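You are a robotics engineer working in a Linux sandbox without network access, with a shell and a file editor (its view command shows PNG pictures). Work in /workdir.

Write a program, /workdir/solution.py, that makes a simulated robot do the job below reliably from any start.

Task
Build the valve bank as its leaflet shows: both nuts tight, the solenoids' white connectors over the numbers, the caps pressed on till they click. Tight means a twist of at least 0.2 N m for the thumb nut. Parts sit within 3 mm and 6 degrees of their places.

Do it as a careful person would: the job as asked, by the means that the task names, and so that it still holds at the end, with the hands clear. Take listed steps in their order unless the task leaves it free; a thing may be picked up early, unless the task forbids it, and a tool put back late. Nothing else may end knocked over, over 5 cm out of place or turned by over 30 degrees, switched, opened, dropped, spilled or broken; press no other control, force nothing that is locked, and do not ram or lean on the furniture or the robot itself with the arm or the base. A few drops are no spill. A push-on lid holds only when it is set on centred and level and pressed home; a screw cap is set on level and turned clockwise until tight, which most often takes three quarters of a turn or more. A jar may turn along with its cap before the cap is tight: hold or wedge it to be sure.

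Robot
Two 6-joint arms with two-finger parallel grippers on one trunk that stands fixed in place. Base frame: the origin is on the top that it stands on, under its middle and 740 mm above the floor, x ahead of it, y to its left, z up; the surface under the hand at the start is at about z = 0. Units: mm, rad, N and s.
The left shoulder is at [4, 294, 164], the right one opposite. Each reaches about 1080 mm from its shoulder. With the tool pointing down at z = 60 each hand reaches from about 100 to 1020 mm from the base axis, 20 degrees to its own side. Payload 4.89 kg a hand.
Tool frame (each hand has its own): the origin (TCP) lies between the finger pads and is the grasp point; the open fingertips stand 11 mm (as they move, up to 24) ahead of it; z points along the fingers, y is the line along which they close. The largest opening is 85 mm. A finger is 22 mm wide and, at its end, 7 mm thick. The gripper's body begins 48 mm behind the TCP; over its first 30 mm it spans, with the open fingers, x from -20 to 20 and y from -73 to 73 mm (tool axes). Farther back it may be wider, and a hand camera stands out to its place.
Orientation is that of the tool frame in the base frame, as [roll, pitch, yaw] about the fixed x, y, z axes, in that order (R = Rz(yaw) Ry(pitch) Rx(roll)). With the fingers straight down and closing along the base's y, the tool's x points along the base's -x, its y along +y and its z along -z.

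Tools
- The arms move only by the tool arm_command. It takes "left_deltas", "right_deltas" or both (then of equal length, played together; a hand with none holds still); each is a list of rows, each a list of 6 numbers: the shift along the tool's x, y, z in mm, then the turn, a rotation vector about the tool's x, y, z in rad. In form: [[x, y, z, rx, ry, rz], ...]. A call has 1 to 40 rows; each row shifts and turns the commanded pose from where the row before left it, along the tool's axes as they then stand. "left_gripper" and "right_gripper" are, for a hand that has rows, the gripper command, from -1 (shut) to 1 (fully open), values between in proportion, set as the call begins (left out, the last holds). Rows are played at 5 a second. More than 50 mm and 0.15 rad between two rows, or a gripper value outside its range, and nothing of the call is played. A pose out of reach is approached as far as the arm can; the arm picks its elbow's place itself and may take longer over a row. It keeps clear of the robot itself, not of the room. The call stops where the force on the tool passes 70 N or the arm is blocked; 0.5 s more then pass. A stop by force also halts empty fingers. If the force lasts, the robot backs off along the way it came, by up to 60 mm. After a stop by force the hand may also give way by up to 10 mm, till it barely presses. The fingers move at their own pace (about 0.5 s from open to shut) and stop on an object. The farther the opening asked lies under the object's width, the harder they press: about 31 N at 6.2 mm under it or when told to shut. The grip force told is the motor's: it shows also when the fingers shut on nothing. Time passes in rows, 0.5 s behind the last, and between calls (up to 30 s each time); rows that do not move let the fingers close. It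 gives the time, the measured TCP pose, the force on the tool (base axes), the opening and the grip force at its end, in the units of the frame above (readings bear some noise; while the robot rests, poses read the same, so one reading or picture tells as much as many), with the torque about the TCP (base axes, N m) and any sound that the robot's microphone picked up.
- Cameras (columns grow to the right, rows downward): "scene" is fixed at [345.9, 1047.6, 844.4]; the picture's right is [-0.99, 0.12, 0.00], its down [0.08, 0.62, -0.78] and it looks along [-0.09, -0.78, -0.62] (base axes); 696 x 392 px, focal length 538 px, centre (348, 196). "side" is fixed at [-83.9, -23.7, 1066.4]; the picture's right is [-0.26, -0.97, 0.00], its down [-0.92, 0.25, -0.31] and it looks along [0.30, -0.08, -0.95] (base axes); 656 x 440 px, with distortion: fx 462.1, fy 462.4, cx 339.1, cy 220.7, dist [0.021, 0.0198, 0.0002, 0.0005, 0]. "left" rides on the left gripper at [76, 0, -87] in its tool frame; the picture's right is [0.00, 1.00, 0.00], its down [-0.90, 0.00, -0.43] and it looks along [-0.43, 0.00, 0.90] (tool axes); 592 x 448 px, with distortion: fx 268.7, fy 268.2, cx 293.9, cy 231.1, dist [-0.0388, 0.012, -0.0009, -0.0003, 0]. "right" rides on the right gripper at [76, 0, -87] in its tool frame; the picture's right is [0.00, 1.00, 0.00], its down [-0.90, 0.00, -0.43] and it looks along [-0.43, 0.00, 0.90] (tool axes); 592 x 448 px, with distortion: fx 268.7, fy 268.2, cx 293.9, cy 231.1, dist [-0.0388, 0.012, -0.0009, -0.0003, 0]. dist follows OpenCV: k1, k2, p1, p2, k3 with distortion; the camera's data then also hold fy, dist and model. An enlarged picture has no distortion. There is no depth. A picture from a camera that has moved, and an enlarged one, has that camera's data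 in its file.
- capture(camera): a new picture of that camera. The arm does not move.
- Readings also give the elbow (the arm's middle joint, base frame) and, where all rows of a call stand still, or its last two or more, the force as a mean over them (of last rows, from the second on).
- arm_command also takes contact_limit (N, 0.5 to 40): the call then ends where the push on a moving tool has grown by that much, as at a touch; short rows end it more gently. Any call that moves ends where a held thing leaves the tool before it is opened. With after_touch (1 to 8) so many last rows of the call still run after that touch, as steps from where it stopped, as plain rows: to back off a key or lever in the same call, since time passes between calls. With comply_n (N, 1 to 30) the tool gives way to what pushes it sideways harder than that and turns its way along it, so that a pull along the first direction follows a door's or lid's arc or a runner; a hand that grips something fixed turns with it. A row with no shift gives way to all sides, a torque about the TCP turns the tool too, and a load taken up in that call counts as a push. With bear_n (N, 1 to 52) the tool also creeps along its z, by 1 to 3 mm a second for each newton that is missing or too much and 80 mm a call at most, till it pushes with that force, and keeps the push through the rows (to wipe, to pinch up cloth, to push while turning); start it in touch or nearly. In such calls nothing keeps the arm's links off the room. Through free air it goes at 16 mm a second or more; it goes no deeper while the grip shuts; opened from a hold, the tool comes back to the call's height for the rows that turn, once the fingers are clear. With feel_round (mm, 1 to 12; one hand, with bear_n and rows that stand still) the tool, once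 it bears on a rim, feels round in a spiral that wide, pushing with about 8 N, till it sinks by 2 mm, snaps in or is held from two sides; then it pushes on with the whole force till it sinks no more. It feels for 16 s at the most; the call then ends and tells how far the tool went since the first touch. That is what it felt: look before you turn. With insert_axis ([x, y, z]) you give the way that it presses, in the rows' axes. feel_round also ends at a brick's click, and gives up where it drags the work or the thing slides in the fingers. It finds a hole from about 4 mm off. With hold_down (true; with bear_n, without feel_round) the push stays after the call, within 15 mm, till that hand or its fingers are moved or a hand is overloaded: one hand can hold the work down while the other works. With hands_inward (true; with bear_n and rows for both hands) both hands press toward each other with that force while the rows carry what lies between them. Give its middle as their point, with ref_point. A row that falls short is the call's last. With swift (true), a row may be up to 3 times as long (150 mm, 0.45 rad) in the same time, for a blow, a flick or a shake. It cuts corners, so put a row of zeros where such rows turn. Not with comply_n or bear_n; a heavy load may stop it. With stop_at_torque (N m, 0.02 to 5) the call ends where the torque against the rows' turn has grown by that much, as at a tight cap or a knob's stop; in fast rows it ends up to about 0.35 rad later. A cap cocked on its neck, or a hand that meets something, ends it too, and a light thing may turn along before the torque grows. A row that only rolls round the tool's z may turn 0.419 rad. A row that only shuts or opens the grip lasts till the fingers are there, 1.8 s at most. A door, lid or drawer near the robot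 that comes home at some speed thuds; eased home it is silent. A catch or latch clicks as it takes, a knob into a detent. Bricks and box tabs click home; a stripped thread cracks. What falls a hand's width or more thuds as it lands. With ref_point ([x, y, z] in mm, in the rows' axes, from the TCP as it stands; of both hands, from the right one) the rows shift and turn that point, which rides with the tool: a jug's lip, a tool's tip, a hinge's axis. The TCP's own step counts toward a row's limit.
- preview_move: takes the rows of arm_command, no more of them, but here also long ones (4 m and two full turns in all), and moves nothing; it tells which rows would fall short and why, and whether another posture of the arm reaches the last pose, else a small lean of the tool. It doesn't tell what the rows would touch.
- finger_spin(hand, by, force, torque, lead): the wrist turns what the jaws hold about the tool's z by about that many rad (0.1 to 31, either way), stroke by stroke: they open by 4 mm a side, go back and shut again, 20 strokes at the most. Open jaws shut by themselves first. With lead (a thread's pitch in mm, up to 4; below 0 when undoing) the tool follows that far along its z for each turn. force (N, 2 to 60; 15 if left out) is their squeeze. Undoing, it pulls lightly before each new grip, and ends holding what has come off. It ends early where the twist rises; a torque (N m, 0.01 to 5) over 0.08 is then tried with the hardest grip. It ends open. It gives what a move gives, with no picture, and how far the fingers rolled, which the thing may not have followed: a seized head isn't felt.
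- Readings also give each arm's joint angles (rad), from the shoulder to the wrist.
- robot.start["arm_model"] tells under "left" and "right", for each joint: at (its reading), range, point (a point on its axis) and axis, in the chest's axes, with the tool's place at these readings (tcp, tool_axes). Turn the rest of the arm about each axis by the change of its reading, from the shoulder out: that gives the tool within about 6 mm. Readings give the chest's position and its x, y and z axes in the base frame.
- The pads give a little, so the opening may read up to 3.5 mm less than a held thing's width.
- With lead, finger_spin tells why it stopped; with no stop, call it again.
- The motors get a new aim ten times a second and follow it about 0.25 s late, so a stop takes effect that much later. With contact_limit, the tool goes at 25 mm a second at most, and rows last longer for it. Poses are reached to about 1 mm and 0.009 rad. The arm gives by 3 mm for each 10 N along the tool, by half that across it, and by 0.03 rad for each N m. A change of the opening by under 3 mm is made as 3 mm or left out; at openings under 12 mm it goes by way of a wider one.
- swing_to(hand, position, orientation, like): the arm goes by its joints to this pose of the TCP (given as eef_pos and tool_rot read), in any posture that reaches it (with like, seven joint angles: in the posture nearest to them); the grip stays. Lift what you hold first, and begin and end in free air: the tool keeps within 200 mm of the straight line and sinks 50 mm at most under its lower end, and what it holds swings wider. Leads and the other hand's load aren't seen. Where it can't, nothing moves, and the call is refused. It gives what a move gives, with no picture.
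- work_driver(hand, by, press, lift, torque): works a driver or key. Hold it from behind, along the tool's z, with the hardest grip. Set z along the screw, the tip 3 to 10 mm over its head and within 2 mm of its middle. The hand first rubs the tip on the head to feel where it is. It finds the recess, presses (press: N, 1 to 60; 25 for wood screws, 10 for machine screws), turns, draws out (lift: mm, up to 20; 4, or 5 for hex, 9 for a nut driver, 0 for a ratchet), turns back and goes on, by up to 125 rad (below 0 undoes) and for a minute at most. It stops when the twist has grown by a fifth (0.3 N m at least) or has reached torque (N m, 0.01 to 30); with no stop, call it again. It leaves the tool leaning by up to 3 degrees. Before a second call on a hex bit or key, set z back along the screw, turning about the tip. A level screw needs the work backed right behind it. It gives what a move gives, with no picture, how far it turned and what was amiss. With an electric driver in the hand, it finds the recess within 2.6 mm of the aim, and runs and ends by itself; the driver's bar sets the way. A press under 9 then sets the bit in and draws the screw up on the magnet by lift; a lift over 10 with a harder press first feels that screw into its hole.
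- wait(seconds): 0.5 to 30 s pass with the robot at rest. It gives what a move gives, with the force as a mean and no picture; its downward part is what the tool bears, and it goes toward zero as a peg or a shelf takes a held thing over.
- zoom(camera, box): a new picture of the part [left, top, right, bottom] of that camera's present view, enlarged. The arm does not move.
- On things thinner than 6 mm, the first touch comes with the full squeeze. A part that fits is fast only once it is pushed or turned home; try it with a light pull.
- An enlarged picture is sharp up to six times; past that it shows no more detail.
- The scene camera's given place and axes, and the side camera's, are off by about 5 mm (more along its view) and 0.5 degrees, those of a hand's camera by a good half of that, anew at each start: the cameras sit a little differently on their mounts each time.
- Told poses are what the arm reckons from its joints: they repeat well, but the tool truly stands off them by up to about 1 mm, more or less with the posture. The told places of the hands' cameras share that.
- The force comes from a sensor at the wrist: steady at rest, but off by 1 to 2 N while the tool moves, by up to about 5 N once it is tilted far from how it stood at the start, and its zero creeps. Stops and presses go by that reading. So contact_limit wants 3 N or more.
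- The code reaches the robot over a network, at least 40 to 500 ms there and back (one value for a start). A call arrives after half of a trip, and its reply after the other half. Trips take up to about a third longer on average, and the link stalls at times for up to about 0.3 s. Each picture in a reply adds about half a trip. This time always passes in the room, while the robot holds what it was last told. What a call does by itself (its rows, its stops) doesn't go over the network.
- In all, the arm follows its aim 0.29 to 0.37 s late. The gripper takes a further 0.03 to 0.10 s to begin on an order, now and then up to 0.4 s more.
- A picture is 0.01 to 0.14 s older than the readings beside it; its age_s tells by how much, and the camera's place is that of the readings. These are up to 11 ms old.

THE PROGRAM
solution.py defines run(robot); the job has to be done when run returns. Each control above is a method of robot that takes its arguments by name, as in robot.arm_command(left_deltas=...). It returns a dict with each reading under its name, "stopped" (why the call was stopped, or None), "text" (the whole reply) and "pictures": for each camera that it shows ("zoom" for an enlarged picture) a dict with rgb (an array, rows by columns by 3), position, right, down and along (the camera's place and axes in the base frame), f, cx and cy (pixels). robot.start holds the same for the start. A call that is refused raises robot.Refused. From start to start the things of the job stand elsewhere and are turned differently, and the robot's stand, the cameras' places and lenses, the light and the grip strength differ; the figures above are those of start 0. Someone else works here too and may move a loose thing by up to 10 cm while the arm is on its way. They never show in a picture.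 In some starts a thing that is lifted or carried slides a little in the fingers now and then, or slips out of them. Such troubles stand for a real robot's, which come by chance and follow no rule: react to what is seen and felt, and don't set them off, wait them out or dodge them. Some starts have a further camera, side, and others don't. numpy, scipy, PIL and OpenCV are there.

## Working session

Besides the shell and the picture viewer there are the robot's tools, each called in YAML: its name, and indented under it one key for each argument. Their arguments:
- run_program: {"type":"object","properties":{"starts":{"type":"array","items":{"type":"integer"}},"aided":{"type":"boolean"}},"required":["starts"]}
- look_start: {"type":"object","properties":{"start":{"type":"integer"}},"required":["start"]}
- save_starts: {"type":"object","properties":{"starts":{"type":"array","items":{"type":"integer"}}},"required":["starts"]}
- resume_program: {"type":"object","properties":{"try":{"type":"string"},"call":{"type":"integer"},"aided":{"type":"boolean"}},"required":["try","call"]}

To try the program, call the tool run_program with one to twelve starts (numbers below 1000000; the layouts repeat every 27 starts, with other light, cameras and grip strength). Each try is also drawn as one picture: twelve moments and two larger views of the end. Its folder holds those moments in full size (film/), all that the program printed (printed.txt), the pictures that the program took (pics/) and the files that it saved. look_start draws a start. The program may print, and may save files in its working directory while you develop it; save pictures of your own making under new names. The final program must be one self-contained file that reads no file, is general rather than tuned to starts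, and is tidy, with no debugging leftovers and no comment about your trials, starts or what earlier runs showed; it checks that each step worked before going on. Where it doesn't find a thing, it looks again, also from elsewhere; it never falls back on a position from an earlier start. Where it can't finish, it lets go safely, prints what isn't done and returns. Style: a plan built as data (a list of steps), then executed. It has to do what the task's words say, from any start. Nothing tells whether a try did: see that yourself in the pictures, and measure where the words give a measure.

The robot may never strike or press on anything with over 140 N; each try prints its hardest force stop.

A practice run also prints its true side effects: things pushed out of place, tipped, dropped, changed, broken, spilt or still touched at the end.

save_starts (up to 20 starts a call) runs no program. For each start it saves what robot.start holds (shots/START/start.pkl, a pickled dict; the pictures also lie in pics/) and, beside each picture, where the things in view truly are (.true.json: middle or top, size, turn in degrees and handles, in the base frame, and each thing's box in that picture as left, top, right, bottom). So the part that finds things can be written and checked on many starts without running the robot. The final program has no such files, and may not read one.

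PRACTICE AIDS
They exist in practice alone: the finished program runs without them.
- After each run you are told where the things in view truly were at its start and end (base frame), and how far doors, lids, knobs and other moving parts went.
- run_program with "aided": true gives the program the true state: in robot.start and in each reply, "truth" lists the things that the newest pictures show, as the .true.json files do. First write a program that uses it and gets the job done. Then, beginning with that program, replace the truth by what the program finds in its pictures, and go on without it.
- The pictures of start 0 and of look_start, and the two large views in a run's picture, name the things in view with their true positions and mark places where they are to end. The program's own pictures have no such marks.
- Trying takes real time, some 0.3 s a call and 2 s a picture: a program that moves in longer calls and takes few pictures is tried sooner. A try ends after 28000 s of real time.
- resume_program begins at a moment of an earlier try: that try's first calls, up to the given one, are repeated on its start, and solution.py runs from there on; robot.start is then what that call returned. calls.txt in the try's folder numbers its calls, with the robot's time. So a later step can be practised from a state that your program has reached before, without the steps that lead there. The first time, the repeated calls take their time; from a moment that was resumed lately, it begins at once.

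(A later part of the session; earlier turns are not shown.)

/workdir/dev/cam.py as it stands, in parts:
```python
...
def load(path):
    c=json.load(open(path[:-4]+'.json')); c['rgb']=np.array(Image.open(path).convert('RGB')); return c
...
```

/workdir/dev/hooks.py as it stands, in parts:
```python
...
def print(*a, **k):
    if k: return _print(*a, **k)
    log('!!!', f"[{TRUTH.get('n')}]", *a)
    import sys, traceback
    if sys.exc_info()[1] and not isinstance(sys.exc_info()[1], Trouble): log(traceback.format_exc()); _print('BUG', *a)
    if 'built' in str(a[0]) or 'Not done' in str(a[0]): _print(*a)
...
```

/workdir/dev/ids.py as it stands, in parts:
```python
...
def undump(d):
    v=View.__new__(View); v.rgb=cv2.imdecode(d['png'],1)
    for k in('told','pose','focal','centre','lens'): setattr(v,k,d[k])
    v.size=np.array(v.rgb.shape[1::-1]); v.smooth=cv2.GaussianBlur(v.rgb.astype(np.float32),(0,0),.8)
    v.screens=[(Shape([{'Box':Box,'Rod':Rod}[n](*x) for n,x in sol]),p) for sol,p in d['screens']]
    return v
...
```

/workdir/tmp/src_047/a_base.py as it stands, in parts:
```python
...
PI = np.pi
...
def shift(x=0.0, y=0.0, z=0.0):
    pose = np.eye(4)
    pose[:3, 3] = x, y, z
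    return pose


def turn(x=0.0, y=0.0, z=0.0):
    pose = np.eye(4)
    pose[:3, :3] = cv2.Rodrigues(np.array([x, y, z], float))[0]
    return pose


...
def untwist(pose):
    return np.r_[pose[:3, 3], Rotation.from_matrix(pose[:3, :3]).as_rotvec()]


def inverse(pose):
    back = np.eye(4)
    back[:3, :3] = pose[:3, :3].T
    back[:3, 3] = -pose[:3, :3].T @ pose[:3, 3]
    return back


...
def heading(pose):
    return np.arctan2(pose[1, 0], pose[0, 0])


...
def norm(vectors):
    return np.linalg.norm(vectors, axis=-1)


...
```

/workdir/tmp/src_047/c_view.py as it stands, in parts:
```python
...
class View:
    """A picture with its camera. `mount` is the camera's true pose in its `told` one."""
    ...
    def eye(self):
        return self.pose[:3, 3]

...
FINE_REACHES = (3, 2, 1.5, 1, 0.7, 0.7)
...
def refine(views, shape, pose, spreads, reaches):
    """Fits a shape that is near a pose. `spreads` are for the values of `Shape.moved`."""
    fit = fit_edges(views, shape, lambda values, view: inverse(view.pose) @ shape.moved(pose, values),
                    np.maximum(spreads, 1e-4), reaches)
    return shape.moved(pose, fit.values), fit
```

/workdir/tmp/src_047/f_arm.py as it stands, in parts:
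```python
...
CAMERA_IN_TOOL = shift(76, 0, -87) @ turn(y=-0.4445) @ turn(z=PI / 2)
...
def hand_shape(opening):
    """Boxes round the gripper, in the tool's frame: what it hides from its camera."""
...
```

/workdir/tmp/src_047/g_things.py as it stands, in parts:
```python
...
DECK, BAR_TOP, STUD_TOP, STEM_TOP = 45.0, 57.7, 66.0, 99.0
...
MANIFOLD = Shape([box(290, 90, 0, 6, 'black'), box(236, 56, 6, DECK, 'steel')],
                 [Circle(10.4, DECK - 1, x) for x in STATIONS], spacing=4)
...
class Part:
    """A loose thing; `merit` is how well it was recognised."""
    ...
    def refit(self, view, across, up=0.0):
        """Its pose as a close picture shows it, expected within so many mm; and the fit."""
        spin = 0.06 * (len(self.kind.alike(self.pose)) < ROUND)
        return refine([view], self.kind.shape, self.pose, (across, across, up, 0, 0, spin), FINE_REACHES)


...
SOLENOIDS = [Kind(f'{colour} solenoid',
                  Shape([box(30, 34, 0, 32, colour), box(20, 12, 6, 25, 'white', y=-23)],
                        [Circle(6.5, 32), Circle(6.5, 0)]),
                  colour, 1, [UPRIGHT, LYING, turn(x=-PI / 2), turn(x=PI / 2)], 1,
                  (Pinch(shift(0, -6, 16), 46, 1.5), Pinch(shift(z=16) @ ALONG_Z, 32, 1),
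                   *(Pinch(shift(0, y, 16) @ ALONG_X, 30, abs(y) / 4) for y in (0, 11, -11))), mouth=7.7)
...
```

```bash
cd /workdir && cp tmp/final_047.py solution.py; for s in 210 228; do echo == $s; grep -E "manifold|cal |left |DONE|confirm" runs/049_start$s/log.txt | cut -c1-130 | grep -E "manifold|cal " ; done; grep -A14 "DONE black" runs/049_start228/log.txt | cut -c1-200
```

```text
== 210
   50 cal left [ 254.14 -102.62] [ 1.36  1.94 -0.18 -4.65  2.95 -1.1 ]
   84 cal right [ 253.34 -103.3 ] [-0.11  1.28 -1.86  1.17 -6.53 -4.52]
  178 [80] manifold017 [ 252.95 -103.32    0.  ] [-0.39 -0.01  0.  ] s 0.90 272
  274 [106] manifold023 [ 252.69 -103.6     0.  ] [-0.26 -0.28 -0.  ] s 0.63 191
  418 [157] manifold032 [ 253.14 -103.75    0.  ] [ 0.45 -0.16  0.  ] s 0.83 174
  523 [186] manifold038 [ 253.71 -103.91    0.  ] [ 0.57 -0.15 -0.  ] s 0.98 132
  669 [234] manifold049 [ 254.28 -103.41    0.  ] [0.57 0.49 0.  ] s 0.93 317
  989 [333] manifold060 [ 253.28 -103.45    0.  ] [-1.   -0.04 -0.  ] s 0.70 339
 1255 [408] manifold067 [ 253.16 -103.45    0.  ] [-0.12  0.    0.  ] s 0.89 332
 1327 [439] manifold074 [ 253.06 -102.97    0.  ] [-0.1   0.48 -0.  ] s 0.90 324
 1452 [486] manifold085 [ 254.21 -102.97    0.  ] [ 1.16 -0.   -0.  ] s 0.86 146
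 1525 [515] manifold092 [ 253.16 -102.97    0.  ] [-1.05 -0.    0.  ] s 0.91 130
 1638 [571] manifold103 [ 253.04 -104.09    0.  ] [-0.12 -1.12  0.  ] s 0.85 142
 1770 [629] manifold114 [ 252.94 -103.53    0.  ] [-0.1   0.56  0.  ] s 0.86 176
== 228
   57 cal left [204.66  46.38] [ 2.4   3.   -0.76  4.13 -3.01  5.93]
   90 cal right [204.13  47.11] [-0.78  0.09  3.15 -4.31 -5.83 -2.4 ]
  198 [77] manifold017 [203.79  46.39   0.  ] [-0.34 -0.72  0.  ] s 0.78 230
  299 [106] manifold023 [203.75  46.57   0.  ] [-0.04  0.18 -0.  ] s 0.94 166
  362 [132] manifold029 [203.63  46.84   0.  ] [-0.12  0.26  0.  ] s 0.96 183
  434 [162] manifold035 [204.17  46.66   0.  ] [ 0.54 -0.17  0.  ] s 1.00 119
  531 [192] manifold042 [204.7   46.73   0.  ] [ 0.53  0.06 -0.  ] s 0.94 327
  841 [273] manifold049 [204.27  46.93   0.  ] [-0.43  0.2  -0.  ] s 0.79 149
 1143 [348] manifold056 [204.39  45.9    0.  ] [ 0.12 -1.02  0.  ] s 0.91 321
 1255 [388] manifold067 [204.57  46.59   0.  ] [0.18 0.68 0.  ] s 0.92 325
 1333 [413] manifold074 [204.35  46.7    0.  ] [-0.22  0.12  0.  ] s 0.89 230
 1415 [440] manifold081 [204.6   46.18   0.  ] [ 0.25 -0.52 -0.  ] s 0.85 168
 1511 [478] manifold088 [204.12  46.74   0.  ] [-0.48  0.56 -0.  ] s 0.88 152
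 1642 [532] manifold099 [204.49  46.74   0.  ] [ 0.37 -0.   -0.  ] s 0.93 123
 1282 [395] === DONE black solenoid onto station 2 t 662.5
 1294 id 69 green [ 364. -263.] -> ('green solenoid', array([ 354.7, -261.2,   16. ]), 0, -142, 1.08)
 1298 [401] mouth070 green solenoid facing 0.95 contrast 0.13 true [ 0.3  1.2 -0. ] -141.0 0
 1305 [403] near071 left green solenoid w 46 lean 0.00  [ 358.4 -265.6    0. ] fit [-0.1  0.3] s 0.96 dz -0.0 true [ 0.4  0.9 -0. ] -141.0 0
 1315 [407] gripped072 w 45.9 g 27.8 fit [0.1 0.4] s 0.76 off [-0.2  0.2 -1.3] slide [-0.7  1.2] 0.4 s 0.90 true [ 0.4  0.4 -0. ] -141.0 0
 1331 [412] gauge073 w 45.9 still 0.77 of 77 med 0.06 slide [-0.2  0.3] -1.1 s 0.92 true [-0.3 -0.4 -0.6] -90.0 0
 1333 [413] manifold074 [204.35  46.7    0.  ] [-0.22  0.12  0.  ] s 0.89 230
 1345   [415] stopped in row 11 (left hand): TOUCH 
 1355 [417]    left 0.3 tcp [198.3  -5.4  89.1] F [-0.6, 1.4, 6.1] Tz 0.0 w 45.9 g 27.6 q5 2.51
 1364 [420] confirm075 [-0.07 -0.14 -0.77] yaw -0.6 s 0.93 155 true [-0.3 -0.7  0.3] -90.0 0
 1364 [420] === DONE green solenoid onto station 3 t 699.7
 1373 id 76 brass [ 205. -253.] -> ('cap', array([ 205.1, -251.9,    7.3]), 0, 0, 1.32)
 1376 [426] mouth077 cap facing 0.95 contrast 0.10 true [ 0.9 -0.1  0.7] 162.0 0
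 1382 [428] near078 left cap w 19 lean 0.00  [ 204.8 -252.1    0. ] fit [-0.2 -0.2] s 0.99 dz 0.0 true [1.2 0.1 0.7] 162.0 0
 1393 [434] gripped079 w 18.9 g 27.6 fit [0.  0.4] s 0.96 off [-0.3  0.1  0.2] slide [ 0.1 -0. ] 0.5 s 0.98 true [ 0.1 -0.3  0.7] 162.0 0
```

```bash
cd /workdir && cat > tmp/k1.py <<'E'
exec(open('/workdir/dev/ids.py').read())
import json
from PIL import Image
def cam(f):
    j=json.load(open(f+'.json')); T=np.eye(4); T[:3,:3]=Rotation.from_matrix(np.array([j['right'],j['down'],j['along']]).T).as_matrix(); T[:3,3]=j['position']
    j['rgb']=np.array(Image.open(f+'.png').convert('RGB')); return j,T
def like(run,ref):
    d=pickle.load(open(ref,'rb')); v=undump(d['view'])
    for f in glob.glob(run+'/pics/*.json'):
        if 'true' in f or 'scene' in f or 'side' in f: continue
        j=json.load(open(f))
        if norm(np.array(j['position'])-v.told[:3,3])<2.5 and abs(j['f']-v.focal[0])<.2:
            j,T=cam(f[:-5])
            if j['rgb'].shape==v.rgb.shape and (j['rgb']==v.rgb).all(): return d,v,j,T
d,v,j0,T0=like('runs/049_start228','runs/049_start228/manifold074.pkl')
off=v.told[:3,3]-T0[:3,3]; mount=inverse(v.told)@v.pose; print(off, untwist(inverse(T0)@v.told))
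def view(f,ref=v):
    j,T=cam(f); told=shift(*off)@T
    if 'zoom' not in f: j={**j0,**j}
    w=View(j,told,mount); return w
w=view('runs/048_start228/pics/452_left'); move=w.told@inverse(v.told); print('moved',untwist(inverse(v.told)@w.told).round(2))
w.screens=[(sh,(move@p if i in(0,len(v.screens)-1) else p)) for i,(sh,p) in enumerate(v.screens)]
M=d['place']
for name,x in (('replay',v),('final',w)):
  for dx,dy in itertools.product((-1,0,1),(-1.5,0,1.5)):
    p,fit=refine([x],MANIFOLD,shift(dx,dy)@M,(2,2,0,0,0,.01),FINE_REACHES); print(name,dx,dy,(p[:2,3]-M[:2,3]).round(1),round(fit.values[5],4),round(fit.support,2),fit.count)
G=SOLENOIDS[2]; seat=M@shift(52,0,BAR_TOP)
for n in (462,488):
    z=view(f'runs/048_start228/pics/{n}_zoom'); z.screens=[]
    fits=[Part(G,seat@turn(z=k*PI/12)).refit(z,.7,3) for k in range(24)]
    for p,f in sorted(fits,key=lambda e:-e[1].count*(e[1].support-.5))[:3]: print(n,untwist(inverse(seat)@p).round(2),round(f.support,2),f.count)
    print(z.eye)
E
python3 tmp/k1.py
```

```text
[-0.59  1.    0.5 ] [ 0.6   1.11 -0.02 -0.    0.    0.  ]
moved [ 0.32  1.96 -2.72  0.   -0.01 -0.  ]
replay -1 -1.5 [-0. -0.] -0.0 0.89 229
replay -1 0 [-0.  0.] -0.0 0.89 229
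replay -1 1.5 [-0.  0.] -0.0 0.9 229
replay 0 -1.5 [-0. -0.] 0.0 0.89 229
replay 0 0 [-0.  0.] 0.0 0.89 229
replay 0 1.5 [-0.  0.] 0.0 0.89 230
replay 1 -1.5 [ 0. -0.] 0.0 0.89 230
replay 1 0 [0. 0.] 0.0 0.89 230
replay 1 1.5 [0. 0.] 0.0 0.89 230
final -1 -1.5 [ 0.1 -0.4] -0.0006 0.91 229
final -1 0 [ 0.1 -0.4] -0.0006 0.91 229
final -1 1.5 [ 0.1 -0.3] -0.0008 0.91 229
final 0 -1.5 [ 0.1 -0.4] -0.0006 0.91 229
final 0 0 [ 0.1 -0.4] -0.0006 0.91 229
final 0 1.5 [ 0.1 -0.4] -0.0006 0.9 229
final 1 -1.5 [ 0.1 -0.4] -0.0006 0.91 229
final 1 0 [ 0.1 -0.4] -0.0006 0.91 229
final 1 1.5 [ 0.1 -0.3] -0.0005 0.91 229
462 [ 0.33 -0.44 -0.95  0.   -0.   -0.07] 0.92 178
462 [ 0.42 -0.47 -0.75 -0.   -0.   -0.06] 0.9 178
462 [ 0.52 -0.48 -0.59  0.    0.    3.08] 0.76 172
[189.85 -76.55 247.03]
488 [-0.06  0.44 -0.8   0.   -0.   -0.01] 0.89 177
488 [ 0.05  0.39 -0.57 -0.   -0.   -0.  ] 0.88 178
488 [-0.09  0.36 -0.89  0.   -0.   -3.14] 0.82 159
[196.33 -78.6  245.48]
```

```bash
cd /workdir && cat > tmp/k2.py <<'E'
exec(open('/workdir/tmp/k1.py').read().split("w=view(")[0])
G=SOLENOIDS[2]
n0=pickle.load(open('runs/049_start228/near071.pkl','rb')); P=n0['place']
print('replay tools',n0['tool'][:3,3],pickle.load(open('runs/049_start228/gripped072.pkl','rb'))['tool'][:3,3], d['tool'][:3,3])
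for n in (438,439,441,445,451,470,474,479):
    z=view(f'runs/048_start228/pics/{n}_zoom'); tool=z.told@inverse(CAMERA_IN_TOOL); print(n,tool[:3,3].round(1),np.degrees(heading(tool)).round(1))
    if n in(441,445):
        z.screens=[(hand_shape(56 if n==441 else 46),tool)]
        for dx,dy in ((0,0),(1,0),(-1,0),(0,1),(0,-1)):
          for a in ((2,),(3,6)):
            p,f=Part(G,shift(dx,dy)@P).refit(z,*a); print('   ',dx,dy,a,(p[:3,3]-P[:3,3]).round(1),round(f.values[5],3),round(f.support,2),f.count)
E
python3 tmp/k2.py
```

```text
[-0.59  1.    0.5 ] [ 0.6   1.11 -0.02 -0.    0.    0.  ]
replay tools [ 354.7 -260.7   75.6] [ 354.6 -260.7   30.9] [198.5  -5.8 139.5]
438 [ 352.4 -260.9  140. ] -142.2
439 [ 352.4 -260.9  140. ] -142.2
441 [ 354.1 -261.5   77.8] -142.2
    0 0 (2,) [-0.2 -0.3  0. ] 0.002 0.75 178
    0 0 (3, 6) [ 0.3  0.  -1.5] 0.0 0.95 178
    1 0 (2,) [-0.2 -0.3  0. ] 0.002 0.76 178
    1 0 (3, 6) [ 0.3  0.  -1.5] 0.0 0.95 178
    -1 0 (2,) [-0.2 -0.3  0. ] 0.002 0.76 178
    -1 0 (3, 6) [ 0.3  0.  -1.5] 0.0 0.94 178
    0 1 (2,) [-0.2 -0.3  0. ] 0.002 0.76 178
    0 1 (3, 6) [ 0.3  0.  -1.5] 0.0 0.95 178
    0 -1 (2,) [-0.2 -0.3  0. ] 0.002 0.76 178
    0 -1 (3, 6) [ 0.3  0.  -1.5] 0.0 0.95 178
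445 [ 355.1 -260.5   31.3] -141.7
    0 0 (2,) [-0.1  0.1  0. ] 0.005 0.88 143
    0 0 (3, 6) [ 0.6  0.7 -1.3] 0.006 0.97 143
    1 0 (2,) [-0.1  0.1  0. ] 0.005 0.87 143
    1 0 (3, 6) [ 0.6  0.7 -1.3] 0.006 0.97 143
    -1 0 (2,) [-0.1  0.1  0. ] 0.005 0.88 143
    -1 0 (3, 6) [ 0.6  0.7 -1.3] 0.006 0.97 143
    0 1 (2,) [-0.1  0.1  0. ] 0.004 0.89 143
    0 1 (3, 6) [ 0.6  0.7 -1.3] 0.006 0.97 143
    0 -1 (2,) [-0.1  0.1  0. ] 0.004 0.87 143
    0 -1 (3, 6) [ 0.6  0.7 -1.3] 0.006 0.97 143
451 [199.6  -5.5 142.6] -90.7
470 [198.   -5.2 133.7] -93.6
474 [198.1  -4.8  89.1] -93.6
479 [199.1  -5.4 140.4] -90.4
```

```bash
cd /workdir && grep -E "check|wrench" runs/049_start2*/log.txt | sed -E 's/tcp \[[^]]*\]//; s/F \[[^]]*\]//' | cut -c1-140; echo; cmp solution.py tmp/final_047.py && grep -nE "debug|open\(|import |TODO|print\(|truth|aided" solution.py; grep -nE "^\s*#|  # " solution.py | cut -c1-150
```

```text
runs/049_start210/log.txt:  837 [279]    check stopped in row 4 (right hand): the torqu   Tz -0.13 w 24.8 g 22.4 q5 -2.59
runs/049_start210/log.txt:  842 [280]    wrench None   Tz 0.11 w 25.1 g 22.6 q5 -2.23
runs/049_start210/log.txt:  847 [281]    wrench None   Tz 0.19 w 25.1 g 22.6 q5 -1.87
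runs/049_start210/log.txt:  852 [282]    wrench None   Tz 0.23 w 24.8 g 23.2 q5 -1.52
runs/049_start210/log.txt:  857 [283]    wrench None   Tz 0.1 w 25.1 g 22.9 q5 -1.15
runs/049_start210/log.txt:  861 [284]    wrench None   Tz 0.2 w 25.1 g 22.7 q5 -0.79
runs/049_start210/log.txt:  866 [285]    wrench None   Tz 0.27 w 24.8 g 23.2 q5 -0.44
runs/049_start210/log.txt: 1169 [378]    check stopped in row 10 (right hand): the torq   Tz -0.12 w 24.8 g 23.9 q5 -2.04
runs/049_start210/log.txt: 1174 [379]    wrench None   Tz 0.25 w 25.1 g 22.8 q5 -1.70
runs/049_start210/log.txt: 1179 [380]    wrench None   Tz 0.03 w 24.8 g 23.4 q5 -1.33
runs/049_start210/log.txt: 1185 [381]    wrench None   Tz 0.13 w 25.1 g 22.8 q5 -0.97
runs/049_start210/log.txt: 1191 [382]    wrench None   Tz 0.23 w 25.1 g 22.9 q5 -0.62
runs/049_start210/log.txt: 1196 [383]    wrench None   Tz 0.09 w 24.8 g 23.0 q5 -0.25
runs/049_start210/log.txt: 1201 [384]    wrench None   Tz 0.15 w 25.1 g 22.9 q5 0.11
runs/049_start228/log.txt:  722 [241]    check stopped in row 4 (right hand): the torqu   Tz -0.17 w 24.3 g 27.6 q5 -2.58
runs/049_start228/log.txt:  728 [242]    wrench None   Tz 0.12 w 25.2 g 27.6 q5 -2.22
runs/049_start228/log.txt:  733 [243]    wrench None   Tz 0.23 w 25.2 g 27.6 q5 -1.87
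runs/049_start228/log.txt:  738 [244]    wrench None   Tz 0.24 w 24.3 g 27.1 q5 -1.51
runs/049_start228/log.txt:  743 [245]    wrench None   Tz 0.02 w 25.2 g 28.2 q5 -1.14
runs/049_start228/log.txt:  748 [246]    wrench None   Tz 0.23 w 25.2 g 28.2 q5 -0.79
runs/049_start228/log.txt:  753 [247]    wrench None   Tz 0.25 w 24.9 g 27.6 q5 -0.43
runs/049_start228/log.txt: 1039 [320]    check stopped in row 3 (left hand): the torque   Tz -0.15 w 25.2 g 27.6 q5 2.53
runs/049_start228/log.txt: 1045 [321]    wrench None   Tz 0.18 w 24.3 g 27.9 q5 2.17
runs/049_start228/log.txt: 1052 [322]    wrench None   Tz 0.31 w 24.9 g 28.1 q5 1.82
runs/049_start228/log.txt: 1059 [323]    wrench None   Tz 0.29 w 25.2 g 28.0 q5 1.46
runs/049_start228/log.txt: 1065 [324]    wrench None   Tz 0.12 w 24.9 g 27.8 q5 1.10
runs/049_start228/log.txt: 1071 [325]    wrench None   Tz 0.17 w 25.2 g 27.4 q5 0.74
runs/049_start228/log.txt: 1078 [326]    wrench None   Tz 0.26 w 25.2 g 27.7 q5 0.37

7:import copy
8:import itertools
9:from collections import namedtuple
10:from contextlib import contextmanager
11:from dataclasses import dataclass
12:from functools import cached_property, partial
13:from operator import attrgetter, itemgetter
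15:import cv2
16:import numpy as np
17:from scipy.spatial.transform import Rotation
2202:            print(f'Survey: {trouble}')
2222:            print(f'{step.title}: {trouble}')
2237:            print(f'Standing clear: {trouble}')
2243:        print('Not done: the whole valve bank, as the bench could not be made out.')
2248:    print(f'Not done: {", ".join(step.title for step in plan)}.' if plan else 'The valve bank is built.')
35:# ---------------------------------------------------------------- poses
91:# ---------------------------------------------------------------- shapes
226:# ---------------------------------------------------------------- pictures
378:# ---------------------------------------------------------------- the robot's build
468:# ---------------------------------------------------------------- clearance and routes
474:# The distances (mm) that the robot's controller keeps between its own links.
637:# ---------------------------------------------------------------- one arm
640:GIVE = 0.3  # mm that the arm yields along the tool for each N
829:# ---------------------------------------------------------------- the things of the job
834:# The manifold's x runs from station 1 to station 3; its numbers and ports are on its -y side.
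841:# The leaflet's x runs along its foot, its y up the sheet. Two of its pictures are landmarks:
842:# the cap, and the bank from above, onto which ABOVE_PANEL maps the manifold's frame.
851:# A pinch closes along the y of its frame; the less it costs, the better it holds.
991:# ---------------------------------------------------------------- finding things
993:# Hues (degrees) once the bench's own colour is divided out.
996:# A gleam can make brass look yellow, and the reverse.
1045:        # Black plastic is a little bluer than the bench, a shadow a little warmer.
1326:# ---------------------------------------------------------------- the bench
1620:# ---------------------------------------------------------------- choosing how to take a part
1625:# How far off the pads' middle a part is taken, and by how much the fingers open round it.
1629:# A grip's pose is the tool's in the part's frame. A move takes a part from its `place` to its
1630:# seat or, if it has a `goal`, to that pose in the open, from where a later move takes it on.
1631:# A grip of no width is that of a drag: the shut fingertips stand PRESS_GAP over the part.
1826:# ---------------------------------------------------------------- taking and setting down
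1951:    bench.failures.append((arm, tool))  # should it not help, the next try is a different one
1979:            arm.bear(10)  # levels it, should it have tipped in the fingers
2001:# ---------------------------------------------------------------- the actions of a step
2003:# Once its `actions` are through, a step's part stands at `seat`, in the manifold's frame.
2004:# On its way down there it meets the bank at the height `entry`.
2168:# ---------------------------------------------------------------- the job
```

```bash
cd /workdir && cmp solution.py tmp/final_047.py
```

```text
(no output)
```

run_program:
  starts: [239,243,250,254,10007,48211,137650,302914,555123,700481,864209,991733]

```text
start 239: the program ran to its end; ended at 1282 s after 794 calls; force stops 0; side effects: none; picture: runs/050_start239/film.png
truly, at the start (base frame, mm): valve cartridge middle [427.0, 166.0, 39.0], turned 82.0 degrees; valve cartridge middle [377.0, -3.0, 39.0], turned -108.0 degrees; valve cartridge middle [259.0, 345.0, 39.0], turned -110.0 degrees; clamp bar middle [105.0, 182.0, 18.0], turned -126.0 degrees; red solenoid middle [436.0, -571.0, 16.0], turned -174.0 degrees; black solenoid middle [352.0, -77.0, 16.0], turned -54.0 degrees; green solenoid middle [408.0, -377.0, 16.0], turned -41.0 degrees; thumb nut middle [328.0, -478.0, 9.0], turned 8.0 degrees; thumb nut middle [224.0, -513.0, 9.0], turned 48.0 degrees; solenoid cap middle [434.0, -502.0, 8.0], turned -34.0 degrees; solenoid cap middle [360.0, -241.0, 8.0], turned 31.0 degrees; solenoid cap middle [297.0, -326.0, 8.0], turned 3.0 degrees; valve bank leaflet middle [528.0, -103.0, 133.0], turned -90.0 degrees; stock carton middle [599.0, 214.0, 45.0], turned -91.0 degrees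; stock carton middle [599.0, -600.0, 65.0], turned -90.0 degrees; cartridge rack middle [327.0, 197.0, 10.0], turned -90.0 degrees
truly, at the end (base frame, mm): valve cartridge middle [254.0, -155.0, 61.0], turned 157.0 degrees; valve cartridge middle [254.0, -103.0, 61.0], turned -75.0 degrees; valve cartridge middle [254.0, -51.0, 61.0], turned 125.0 degrees; clamp bar middle [254.0, -104.0, 54.0], turned -90.0 degrees; red solenoid middle [249.0, -52.0, 74.0], turned -90.0 degrees; black solenoid middle [248.0, -104.0, 74.0], turned -90.0 degrees; green solenoid middle [248.0, -155.0, 74.0], turned -90.0 degrees; thumb nut middle [254.0, -3.0, 67.0], turned 59.0 degrees; thumb nut middle [254.0, -203.0, 67.0], turned 137.0 degrees; solenoid cap middle [254.0, -155.0, 99.0], turned 78.0 degrees; solenoid cap middle [254.0, -51.0, 99.0], turned -146.0 degrees; solenoid cap middle [254.0, -103.0, 99.0], turned 9.0 degrees
cartridge into bore 1: the cartridge has slid in the fingers
cartridge into bore 3: the cartridge has slid in the fingers
clamp bar over the stems: the right arm was stopped: stopped in row 7 (right hand): the held thing left the tool; the commanded pose is now the measured one
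thumb nut onto stud 2: the right arm was stopped: stopped in row 6 (right hand): the held thing left the tool; the commanded pose is now the measured one
green solenoid onto station 3: the green solenoid does not sit right
cap onto station 3: the right arm was stopped: stopped in row 7 (right hand): the held thing left the tool; the commanded pose is now the measured one
The valve bank is built.

start 243: the program ran to its end; ended at 828 s after 555 calls; force stops 0; side effects: none; picture: runs/050_start243/film.png
truly, at the start (base frame, mm): valve cartridge middle [312.0, 61.0, 39.0], turned -15.0 degrees; valve cartridge middle [350.0, 248.0, 39.0], turned -160.0 degrees; valve cartridge middle [339.0, 133.0, 39.0], turned 61.0 degrees; clamp bar middle [200.0, 259.0, 18.0], turned -91.0 degrees; red solenoid middle [163.0, -322.0, 16.0], turned -3.0 degrees; black solenoid middle [326.0, -61.0, 16.0], turned -104.0 degrees; green solenoid middle [361.0, -431.0, 16.0], turned -128.0 degrees; thumb nut middle [47.0, -130.0, 9.0], turned -53.0 degrees; thumb nut middle [228.0, -246.0, 9.0], turned -14.0 degrees; solenoid cap middle [137.0, -264.0, 8.0], turned 153.0 degrees; solenoid cap middle [322.0, -118.0, 8.0], turned -91.0 degrees; solenoid cap middle [13.0, -76.0, 8.0], turned -72.0 degrees; valve bank leaflet middle [485.0, -53.0, 133.0], turned -92.0 degrees; stock carton middle [549.0, -550.0, 65.0], turned -90.0 degrees; stock carton middle [549.0, -370.0, 50.0], turned -89.0 degrees; stock carton middle [549.0, 264.0, 45.0], turned -91.0 degrees
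truly, at the end (base frame, mm): valve cartridge middle [204.0, -1.0, 61.0], turned -88.0 degrees; valve cartridge middle [204.0, -105.0, 61.0], turned -116.0 degrees; valve cartridge middle [204.0, -53.0, 61.0], turned 76.0 degrees; clamp bar middle [204.0, -53.0, 54.0], turned -90.0 degrees; red solenoid middle [197.0, -1.0, 74.0], turned -90.0 degrees; black solenoid middle [198.0, -53.0, 74.0], turned -90.0 degrees; green solenoid middle [199.0, -105.0, 74.0], turned -90.0 degrees; thumb nut middle [204.0, -153.0, 67.0], turned -24.0 degrees; thumb nut middle [204.0, 47.0, 67.0], turned 106.0 degrees; solenoid cap middle [204.0, -53.0, 99.0], turned 152.0 degrees; solenoid cap middle [204.0, -1.0, 100.0], turned -92.0 degrees; solenoid cap middle [204.0, -105.0, 99.0], turned -118.0 degrees
thumb nut onto stud 2: the thumb nut is no longer where it was seen
The valve bank is built.

start 250: the program ran to its end; ended at 872 s after 583 calls; force stops 0; side effects: none; picture: runs/050_start250/film.png
truly, at the start (base frame, mm): valve cartridge middle [159.0, 52.0, 39.0], turned -170.0 degrees; valve cartridge middle [377.0, 142.0, 39.0], turned 121.0 degrees; valve cartridge middle [350.0, -61.0, 39.0], turned -22.0 degrees; clamp bar middle [212.0, 332.0, 18.0], turned -91.0 degrees; red solenoid middle [313.0, -465.0, 16.0], turned 65.0 degrees; black solenoid middle [249.0, -293.0, 16.0], turned -38.0 degrees; green solenoid middle [386.0, -316.0, 16.0], turned 33.0 degrees; thumb nut middle [340.0, -238.0, 9.0], turned -82.0 degrees; thumb nut middle [63.0, -285.0, 9.0], turned 74.0 degrees; solenoid cap middle [100.0, -6.0, 8.0], turned -30.0 degrees; solenoid cap middle [396.0, -145.0, 8.0], turned 74.0 degrees; solenoid cap middle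 [346.0, -179.0, 8.0], turned -135.0 degrees; stock carton middle [599.0, 314.0, 45.0], turned -91.0 degrees; stock carton middle [599.0, 494.0, 60.0], turned -90.0 degrees; cartridge rack middle [327.0, 297.0, 10.0], turned -90.0 degrees; stock carton middle [599.0, -320.0, 50.0], turned -90.0 degrees
truly, at the end (base frame, mm): valve cartridge middle [254.0, 49.0, 61.0], turned 70.0 degrees; valve cartridge middle [254.0, -3.0, 61.0], turned 152.0 degrees; valve cartridge middle [254.0, -55.0, 61.0], turned -22.0 degrees; clamp bar middle [253.0, -3.0, 54.0], turned -90.0 degrees; red solenoid middle [247.0, 49.0, 74.0], turned -90.0 degrees; black solenoid middle [247.0, -3.0, 74.0], turned -90.0 degrees; green solenoid middle [248.0, -55.0, 74.0], turned -90.0 degrees; thumb nut middle [254.0, 97.0, 67.0], turned -38.0 degrees; thumb nut middle [254.0, -103.0, 67.0], turned -154.0 degrees; solenoid cap middle [254.0, -55.0, 100.0], turned -90.0 degrees; solenoid cap middle [254.0, -2.0, 100.0], turned 29.0 degrees; solenoid cap middle [254.0, 49.0, 100.0], turned -136.0 degrees
The valve bank is built.

start 254: the program ran to its end; ended at 926 s after 573 calls; force stops 0; side effects: none; picture: runs/050_start254/film.png
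truly, at the start (base frame, mm): valve cartridge middle [371.0, 108.0, 39.0], turned 10.0 degrees; valve cartridge middle [84.0, 203.0, 39.0], turned 119.0 degrees; valve cartridge middle [424.0, 280.0, 39.0], turned -47.0 degrees; clamp bar middle [249.0, 341.0, 18.0], turned -89.0 degrees; red solenoid middle [325.0, -237.0, 16.0], turned -78.0 degrees; black solenoid middle [234.0, -212.0, 16.0], turned 147.0 degrees; green solenoid middle [220.0, -460.0, 16.0], turned -13.0 degrees; thumb nut middle [325.0, -450.0, 9.0], turned -21.0 degrees; thumb nut middle [43.0, -197.0, 9.0], turned -114.0 degrees; solenoid cap middle [302.0, -291.0, 8.0], turned -5.0 degrees; solenoid cap middle [387.0, -341.0, 8.0], turned -59.0 degrees; stock carton middle [599.0, -320.0, 50.0], turned -90.0 degrees; valve bank leaflet middle [528.0, -3.0, 133.0], turned -90.0 degrees; stock carton middle [599.0, 314.0, 45.0], turned -91.0 degrees; stock carton middle [599.0, -500.0, 65.0], turned -90.0 degrees; stock carton middle [599.0, 494.0, 60.0], turned -90.0 degrees
truly, at the end (base frame, mm): valve cartridge middle [254.0, -3.0, 61.0], turned 25.0 degrees; valve cartridge middle [254.0, 49.0, 61.0], turned -1.0 degrees; valve cartridge middle [254.0, -55.0, 61.0], turned -3.0 degrees; clamp bar middle [254.0, -2.0, 54.0], turned -90.0 degrees; red solenoid middle [248.0, 49.0, 74.0], turned -90.0 degrees; black solenoid middle [248.0, -3.0, 74.0], turned -90.0 degrees; green solenoid middle [248.0, -55.0, 74.0], turned -90.0 degrees; thumb nut middle [254.0, 97.0, 67.0], turned 25.0 degrees; thumb nut middle [254.0, -103.0, 67.0], turned 15.0 degrees; solenoid cap middle [254.0, -55.0, 100.0], turned -176.0 degrees; solenoid cap middle [254.0, 49.0, 99.0], turned -95.0 degrees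; solenoid cap middle [254.0, -3.0, 99.0], turned -59.0 degrees
The valve bank is built.

start 10007: the program ran to its end; ended at 1052 s after 661 calls; force stops 0; side effects: none; picture: runs/050_start10007/film.png
truly, at the start (base frame, mm): valve cartridge middle [405.0, 148.0, 39.0], turned 94.0 degrees; valve cartridge middle [162.0, -63.0, 39.0], turned -140.0 degrees; valve cartridge middle [311.0, -94.0, 39.0], turned 126.0 degrees; clamp bar middle [247.0, 228.0, 18.0], turned -82.0 degrees; red solenoid middle [331.0, -299.0, 16.0], turned -79.0 degrees; black solenoid middle [190.0, -493.0, 16.0], turned 62.0 degrees; green solenoid middle [71.0, -88.0, 16.0], turned -162.0 degrees; thumb nut middle [250.0, -454.0, 9.0], turned 60.0 degrees; thumb nut middle [337.0, -571.0, 9.0], turned -85.0 degrees; solenoid cap middle [380.0, -179.0, 8.0], turned -18.0 degrees; solenoid cap middle [179.0, -266.0, 8.0], turned -119.0 degrees; solenoid cap middle [81.0, -282.0, 8.0], turned -131.0 degrees; stock carton middle [599.0, 214.0, 45.0], turned -91.0 degrees; stock carton middle [599.0, 394.0, 60.0], turned -90.0 degrees; stock carton middle [599.0, -600.0, 65.0], turned -90.0 degrees; cartridge rack middle [353.0, 212.0, 10.0], turned -78.0 degrees
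truly, at the end (base frame, mm): valve cartridge middle [254.0, -155.0, 61.0], turned 142.0 degrees; valve cartridge middle [254.0, -51.0, 61.0], turned 82.0 degrees; valve cartridge middle [254.0, -103.0, 61.0], turned -159.0 degrees; clamp bar middle [254.0, -103.0, 54.0], turned -90.0 degrees; red solenoid middle [248.0, -51.0, 74.0], turned -90.0 degrees; black solenoid middle [248.0, -104.0, 74.0], turned -89.0 degrees; green solenoid middle [248.0, -154.0, 74.0], turned -90.0 degrees; thumb nut middle [254.0, -203.0, 67.0], turned -175.0 degrees; thumb nut middle [254.0, -3.0, 67.0], turned 0.0 degrees; solenoid cap middle [254.0, -50.0, 100.0], turned 162.0 degrees; solenoid cap middle [254.0, -103.0, 99.0], turned -104.0 degrees; solenoid cap middle [254.0, -155.0, 99.0], turned -130.0 degrees
black solenoid onto station 2: the right arm was stopped: stopped in row 7 (right hand): the held thing left the tool; the commanded pose is now the measured one
black solenoid onto station 2: the black solenoid does not sit right
green solenoid onto station 3: the green solenoid has slid in the fingers
The valve bank is built.

start 48211: the program ran to its end; ended at 1426 s after 802 calls; force stops 0; side effects: none; picture: runs/050_start48211/film.png
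truly, at the start (base frame, mm): valve cartridge middle [334.0, -40.0, 39.0], turned 32.0 degrees; valve cartridge middle [93.0, 154.0, 39.0], turned 80.0 degrees; valve cartridge middle [434.0, 184.0, 39.0], turned -109.0 degrees; clamp bar middle [236.0, 196.0, 18.0], turned -90.0 degrees; red solenoid middle [245.0, -593.0, 16.0], turned 2.0 degrees; black solenoid middle [366.0, -368.0, 16.0], turned -43.0 degrees; green solenoid middle [196.0, -374.0, 16.0], turned -44.0 degrees; thumb nut middle [303.0, -318.0, 9.0], turned -14.0 degrees; thumb nut middle [241.0, -435.0, 9.0], turned 64.0 degrees; solenoid cap middle [326.0, 63.0, 8.0], turned -85.0 degrees; solenoid cap middle [360.0, -477.0, 8.0], turned 51.0 degrees; solenoid cap middle [352.0, -139.0, 8.0], turned 47.0 degrees; stock carton middle [599.0, 214.0, 45.0], turned -91.0 degrees; stock carton middle [599.0, 394.0, 60.0], turned -90.0 degrees; valve bank leaflet middle [531.0, -106.0, 133.0], turned -92.0 degrees; cartridge rack middle [327.0, 197.0, 10.0], turned -90.0 degrees
truly, at the end (base frame, mm): valve cartridge middle [254.0, -103.0, 61.0], turned 77.0 degrees; valve cartridge middle [254.0, -51.0, 61.0], turned -56.0 degrees; valve cartridge middle [254.0, -155.0, 61.0], turned -30.0 degrees; clamp bar middle [254.0, -103.0, 54.0], turned 90.0 degrees; red solenoid middle [249.0, -51.0, 74.0], turned -90.0 degrees; black solenoid middle [249.0, -103.0, 74.0], turned -89.0 degrees; green solenoid middle [249.0, -155.0, 74.0], turned -90.0 degrees; thumb nut middle [254.0, -3.0, 67.0], turned 24.0 degrees; thumb nut middle [254.0, -203.0, 67.0], turned 149.0 degrees; solenoid cap middle [254.0, -103.0, 99.0], turned -69.0 degrees; solenoid cap middle [254.0, -155.0, 99.0], turned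 52.0 degrees; solenoid cap middle [254.0, -51.0, 99.0], turned 107.0 degrees
clamp bar over the stems: the right arm was stopped: stopped in row 4 (right hand): the held thing left the tool; the commanded pose is now the measured one
thumb nut onto stud 2: the left arm was stopped: stopped in row 5 (left hand): the held thing left the tool; the commanded pose is now the measured one
thumb nut onto stud 2: the thumb nut has slid in the fingers
thumb nut onto stud 2: the left arm was stopped: stopped in row 4 (left hand): the held thing left the tool; the commanded pose is now the measured one
red solenoid onto station 1: the right arm was stopped: stopped in row 4 (right hand): the held thing left the tool; the commanded pose is now the measured one
cap onto station 2: the cap has slid in the fingers
The valve bank is built.

start 137650: the program ran to its end; ended at 841 s after 620 calls; force stops 0; side effects: none; picture: runs/050_start137650/film.png
truly, at the start (base frame, mm): valve cartridge middle [346.0, 58.0, 39.0], turned -139.0 degrees; valve cartridge middle [319.0, 164.0, 39.0], turned 118.0 degrees; valve cartridge middle [361.0, -6.0, 39.0], turned 130.0 degrees; clamp bar middle [245.0, 311.0, 18.0], turned -84.0 degrees; red solenoid middle [300.0, -278.0, 16.0], turned -69.0 degrees; black solenoid middle [77.0, -174.0, 16.0], turned -130.0 degrees; green solenoid middle [188.0, -11.0, 16.0], turned 82.0 degrees; thumb nut middle [333.0, -333.0, 9.0], turned 95.0 degrees; thumb nut middle [275.0, -380.0, 9.0], turned 168.0 degrees; solenoid cap middle [209.0, -394.0, 8.0], turned -11.0 degrees; solenoid cap middle [135.0, -40.0, 8.0], turned -154.0 degrees; solenoid cap middle [290.0, -200.0, 8.0], turned 110.0 degrees; stock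 carton middle [599.0, -320.0, 50.0], turned -90.0 degrees; valve bank leaflet middle [543.0, -1.0, 133.0], turned -89.0 degrees; stock carton middle [599.0, 314.0, 45.0], turned -91.0 degrees; stock carton middle [599.0, -500.0, 65.0], turned -90.0 degrees
truly, at the end (base frame, mm): valve cartridge middle [254.0, -55.0, 61.0], turned -123.0 degrees; valve cartridge middle [254.0, 49.0, 61.0], turned 6.0 degrees; valve cartridge middle [254.0, -3.0, 61.0], turned 146.0 degrees; clamp bar middle [254.0, -4.0, 54.0], turned -90.0 degrees; red solenoid middle [248.0, 49.0, 74.0], turned -90.0 degrees; black solenoid middle [248.0, -3.0, 74.0], turned -90.0 degrees; green solenoid middle [249.0, -55.0, 74.0], turned -90.0 degrees; thumb nut middle [254.0, 97.0, 67.0], turned 141.0 degrees; thumb nut middle [254.0, -103.0, 67.0], turned -59.0 degrees; solenoid cap middle [254.0, -55.0, 99.0], turned 34.0 degrees; solenoid cap middle [254.0, -3.0, 100.0], turned -168.0 degrees; solenoid cap middle [255.0, 49.0, 100.0], turned 19.0 degrees
thumb nut onto stud 2: the thumb nut has slid in the fingers
black solenoid onto station 2: the left arm was stopped: stopped in row 6 (left hand): the held thing left the tool; the commanded pose is now the measured one
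green solenoid onto station 3: the green solenoid has slid in the fingers
green solenoid onto station 3: the green solenoid has slid in the fingers
The valve bank is built.

start 302914: the program ran to its end; ended at 806 s after 558 calls; force stops 0; side effects: none; picture: runs/050_start302914/film.png
truly, at the start (base frame, mm): valve cartridge middle [306.0, 152.0, 39.0], turned -131.0 degrees; valve cartridge middle [164.0, 65.0, 39.0], turned 115.0 degrees; valve cartridge middle [241.0, 301.0, 39.0], turned 60.0 degrees; clamp bar middle [120.0, 229.0, 18.0], turned -55.0 degrees; red solenoid middle [247.0, -360.0, 16.0], turned 145.0 degrees; black solenoid middle [373.0, -222.0, 16.0], turned 93.0 degrees; green solenoid middle [344.0, -342.0, 16.0], turned -1.0 degrees; thumb nut middle [177.0, -242.0, 9.0], turned 35.0 degrees; thumb nut middle [296.0, -298.0, 9.0], turned 72.0 degrees; solenoid cap middle [378.0, -14.0, 8.0], turned -47.0 degrees; solenoid cap middle [324.0, -84.0, 8.0], turned 132.0 degrees; solenoid cap middle [394.0, -77.0, 8.0], turned -168.0 degrees; stock carton middle [599.0, 314.0, 45.0], turned -91.0 degrees; stock carton middle [599.0, -320.0, 50.0], turned -90.0 degrees; stock carton middle [599.0, 494.0, 60.0], turned -90.0 degrees; valve bank leaflet middle [528.0, -3.0, 133.0], turned -90.0 degrees
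truly, at the end (base frame, mm): valve cartridge middle [254.0, -55.0, 61.0], turned -131.0 degrees; valve cartridge middle [254.0, -3.0, 61.0], turned 146.0 degrees; valve cartridge middle [254.0, 49.0, 61.0], turned -61.0 degrees; clamp bar middle [254.0, -2.0, 54.0], turned -90.0 degrees; red solenoid middle [247.0, 48.0, 74.0], turned -90.0 degrees; black solenoid middle [248.0, -3.0, 74.0], turned -90.0 degrees; green solenoid middle [248.0, -55.0, 74.0], turned -89.0 degrees; thumb nut middle [254.0, -103.0, 67.0], turned 169.0 degrees; thumb nut middle [254.0, 97.0, 67.0], turned 100.0 degrees; solenoid cap middle [254.0, 49.0, 99.0], turned 132.0 degrees; solenoid cap middle [254.0, -55.0, 100.0], turned -138.0 degrees; solenoid cap middle [254.0, -3.0, 99.0], turned 146.0 degrees
clamp bar over the stems: the clamp bar has slid in the fingers
The valve bank is built.

start 555123: the program ran to its end; ended at 835 s after 557 calls; force stops 0; side effects: none; picture: runs/050_start555123/film.png
truly, at the start (base frame, mm): valve cartridge middle [392.0, 192.0, 39.0], turned 177.0 degrees; valve cartridge middle [384.0, 79.0, 39.0], turned -21.0 degrees; valve cartridge middle [389.0, -124.0, 39.0], turned 76.0 degrees; clamp bar middle [174.0, 204.0, 18.0], turned -73.0 degrees; red solenoid middle [213.0, -501.0, 16.0], turned -93.0 degrees; black solenoid middle [151.0, -174.0, 16.0], turned -39.0 degrees; green solenoid middle [329.0, -276.0, 16.0], turned 117.0 degrees; thumb nut middle [271.0, -374.0, 9.0], turned 75.0 degrees; thumb nut middle [98.0, -262.0, 9.0], turned -19.0 degrees; solenoid cap middle [164.0, -30.0, 8.0], turned -73.0 degrees; solenoid cap middle [349.0, -408.0, 8.0], turned 74.0 degrees; solenoid cap middle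 [375.0, -607.0, 8.0], turned -50.0 degrees; stock carton middle [599.0, 214.0, 45.0], turned -91.0 degrees; stock carton middle [599.0, -420.0, 50.0], turned -89.0 degrees; valve bank leaflet middle [537.0, -103.0, 133.0], turned -91.0 degrees; stock carton middle [599.0, 394.0, 60.0], turned -89.0 degrees
truly, at the end (base frame, mm): valve cartridge middle [254.0, -155.0, 61.0], turned -140.0 degrees; valve cartridge middle [254.0, -51.0, 61.0], turned -66.0 degrees; valve cartridge middle [254.0, -102.0, 61.0], turned 102.0 degrees; clamp bar middle [254.0, -103.0, 54.0], turned -90.0 degrees; red solenoid middle [248.0, -51.0, 74.0], turned -90.0 degrees; black solenoid middle [248.0, -103.0, 74.0], turned -90.0 degrees; green solenoid middle [248.0, -155.0, 74.0], turned -90.0 degrees; thumb nut middle [254.0, -3.0, 67.0], turned -163.0 degrees; thumb nut middle [254.0, -203.0, 67.0], turned 80.0 degrees; solenoid cap middle [254.0, -155.0, 99.0], turned -13.0 degrees; solenoid cap middle [254.0, -102.0, 99.0], turned 74.0 degrees; solenoid cap middle [254.0, -51.0, 100.0], turned 129.0 degrees
green solenoid onto station 3: the green solenoid is no longer where it was seen
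The valve bank is built.

start 700481: the program ran to its end; ended at 749 s after 531 calls; force stops 0; side effects: none; picture: runs/050_start700481/film.png
truly, at the start (base frame, mm): valve cartridge middle [98.0, 214.0, 39.0], turned 6.0 degrees; valve cartridge middle [345.0, 67.0, 39.0], turned -161.0 degrees; valve cartridge middle [335.0, -76.0, 39.0], turned 47.0 degrees; clamp bar middle [233.0, 301.0, 18.0], turned -92.0 degrees; red solenoid middle [274.0, -353.0, 16.0], turned 128.0 degrees; black solenoid middle [25.0, -279.0, 16.0], turned 24.0 degrees; green solenoid middle [108.0, -93.0, 16.0], turned 176.0 degrees; thumb nut middle [387.0, -368.0, 9.0], turned 71.0 degrees; thumb nut middle [346.0, -214.0, 9.0], turned -100.0 degrees; solenoid cap middle [296.0, -208.0, 8.0], turned 132.0 degrees; solenoid cap middle [178.0, -217.0, 8.0], turned 142.0 degrees; solenoid cap middle [391.0, -38.0, 8.0], turned -133.0 degrees; valve bank leaflet middle [522.0, -6.0, 133.0], turned -88.0 degrees; stock carton middle [599.0, 494.0, 60.0], turned -90.0 degrees; stock carton middle [599.0, 314.0, 45.0], turned -91.0 degrees; cartridge rack middle [327.0, 297.0, 10.0], turned -90.0 degrees
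truly, at the end (base frame, mm): valve cartridge middle [254.0, 49.0, 61.0], turned -107.0 degrees; valve cartridge middle [254.0, -3.0, 61.0], turned -124.0 degrees; valve cartridge middle [254.0, -55.0, 61.0], turned 47.0 degrees; clamp bar middle [253.0, -3.0, 54.0], turned -90.0 degrees; red solenoid middle [248.0, 49.0, 74.0], turned -91.0 degrees; black solenoid middle [249.0, -3.0, 74.0], turned -90.0 degrees; green solenoid middle [248.0, -55.0, 74.0], turned -90.0 degrees; thumb nut middle [254.0, 97.0, 67.0], turned 117.0 degrees; thumb nut middle [254.0, -103.0, 67.0], turned 7.0 degrees; solenoid cap middle [254.0, -3.0, 99.0], turned 131.0 degrees; solenoid cap middle [254.0, 49.0, 100.0], turned 142.0 degrees; solenoid cap middle [254.0, -55.0, 99.0], turned -133.0 degrees
black solenoid onto station 2: the black solenoid is no longer where it was seen
The valve bank is built.

start 864209: the program ran to its end; ended at 817 s after 564 calls; force stops 0; side effects: none; picture: runs/050_start864209/film.png
truly, at the start (base frame, mm): valve cartridge middle [98.0, 214.0, 39.0], turned 6.0 degrees; valve cartridge middle [345.0, 67.0, 39.0], turned -161.0 degrees; valve cartridge middle [335.0, -76.0, 39.0], turned 47.0 degrees; clamp bar middle [232.0, 301.0, 18.0], turned -92.0 degrees; red solenoid middle [274.0, -353.0, 16.0], turned 128.0 degrees; black solenoid middle [25.0, -279.0, 16.0], turned 24.0 degrees; green solenoid middle [108.0, -93.0, 16.0], turned 176.0 degrees; thumb nut middle [387.0, -367.0, 9.0], turned 71.0 degrees; thumb nut middle [346.0, -214.0, 9.0], turned -100.0 degrees; solenoid cap middle [296.0, -208.0, 8.0], turned 132.0 degrees; solenoid cap middle [179.0, -217.0, 8.0], turned 143.0 degrees; solenoid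 cap middle [391.0, -38.0, 8.0], turned -133.0 degrees; valve bank leaflet middle [522.0, -6.0, 133.0], turned -88.0 degrees; stock carton middle [599.0, -320.0, 50.0], turned -89.0 degrees; stock carton middle [599.0, 314.0, 45.0], turned -91.0 degrees; stock carton middle [599.0, 494.0, 60.0], turned -89.0 degrees
truly, at the end (base frame, mm): valve cartridge middle [254.0, 49.0, 61.0], turned -112.0 degrees; valve cartridge middle [254.0, -3.0, 61.0], turned -131.0 degrees; valve cartridge middle [254.0, -55.0, 61.0], turned 48.0 degrees; clamp bar middle [254.0, -2.0, 54.0], turned -90.0 degrees; red solenoid middle [248.0, 50.0, 74.0], turned -90.0 degrees; black solenoid middle [248.0, -2.0, 74.0], turned -90.0 degrees; green solenoid middle [248.0, -54.0, 74.0], turned -90.0 degrees; thumb nut middle [254.0, -103.0, 67.0], turned 76.0 degrees; thumb nut middle [254.0, 97.0, 67.0], turned -59.0 degrees; solenoid cap middle [254.0, -2.0, 100.0], turned 131.0 degrees; solenoid cap middle [254.0, 49.0, 99.0], turned 142.0 degrees; solenoid cap middle [254.0, -54.0, 100.0], turned -178.0 degrees
thumb nut onto stud 2: the thumb nut is no longer where it was seen
The valve bank is built.

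start 991733: the program ran to its end; ended at 887 s after 595 calls; force stops 0; side effects: none; picture: runs/050_start991733/film.png
truly, at the start (base frame, mm): valve cartridge middle [427.0, 166.0, 39.0], turned 82.0 degrees; valve cartridge middle [377.0, -3.0, 39.0], turned -108.0 degrees; valve cartridge middle [259.0, 345.0, 39.0], turned -110.0 degrees; clamp bar middle [105.0, 182.0, 18.0], turned -126.0 degrees; red solenoid middle [436.0, -571.0, 16.0], turned -174.0 degrees; black solenoid middle [352.0, -77.0, 16.0], turned -54.0 degrees; green solenoid middle [408.0, -377.0, 16.0], turned -41.0 degrees; thumb nut middle [328.0, -478.0, 9.0], turned 8.0 degrees; thumb nut middle [224.0, -513.0, 9.0], turned 48.0 degrees; solenoid cap middle [434.0, -502.0, 8.0], turned -34.0 degrees; solenoid cap middle [360.0, -241.0, 8.0], turned 31.0 degrees; solenoid cap middle [297.0, -326.0, 8.0], turned 3.0 degrees; valve bank leaflet middle [528.0, -103.0, 133.0], turned -90.0 degrees; stock carton middle [599.0, 214.0, 45.0], turned -91.0 degrees; cartridge rack middle [327.0, 197.0, 10.0], turned -90.0 degrees; stock carton middle [599.0, -600.0, 65.0], turned -90.0 degrees
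truly, at the end (base frame, mm): valve cartridge middle [254.0, -155.0, 61.0], turned 154.0 degrees; valve cartridge middle [254.0, -103.0, 61.0], turned -56.0 degrees; valve cartridge middle [254.0, -51.0, 61.0], turned -146.0 degrees; clamp bar middle [254.0, -104.0, 54.0], turned -90.0 degrees; red solenoid middle [247.0, -52.0, 74.0], turned -90.0 degrees; black solenoid middle [247.0, -103.0, 74.0], turned -90.0 degrees; green solenoid middle [248.0, -155.0, 74.0], turned -90.0 degrees; thumb nut middle [254.0, -3.0, 67.0], turned 60.0 degrees; thumb nut middle [254.0, -203.0, 67.0], turned -165.0 degrees; solenoid cap middle [254.0, -155.0, 99.0], turned 27.0 degrees; solenoid cap middle [254.0, -51.0, 99.0], turned 122.0 degrees; solenoid cap middle [254.0, -103.0, 99.0], turned 6.0 degrees
The valve bank is built.
```

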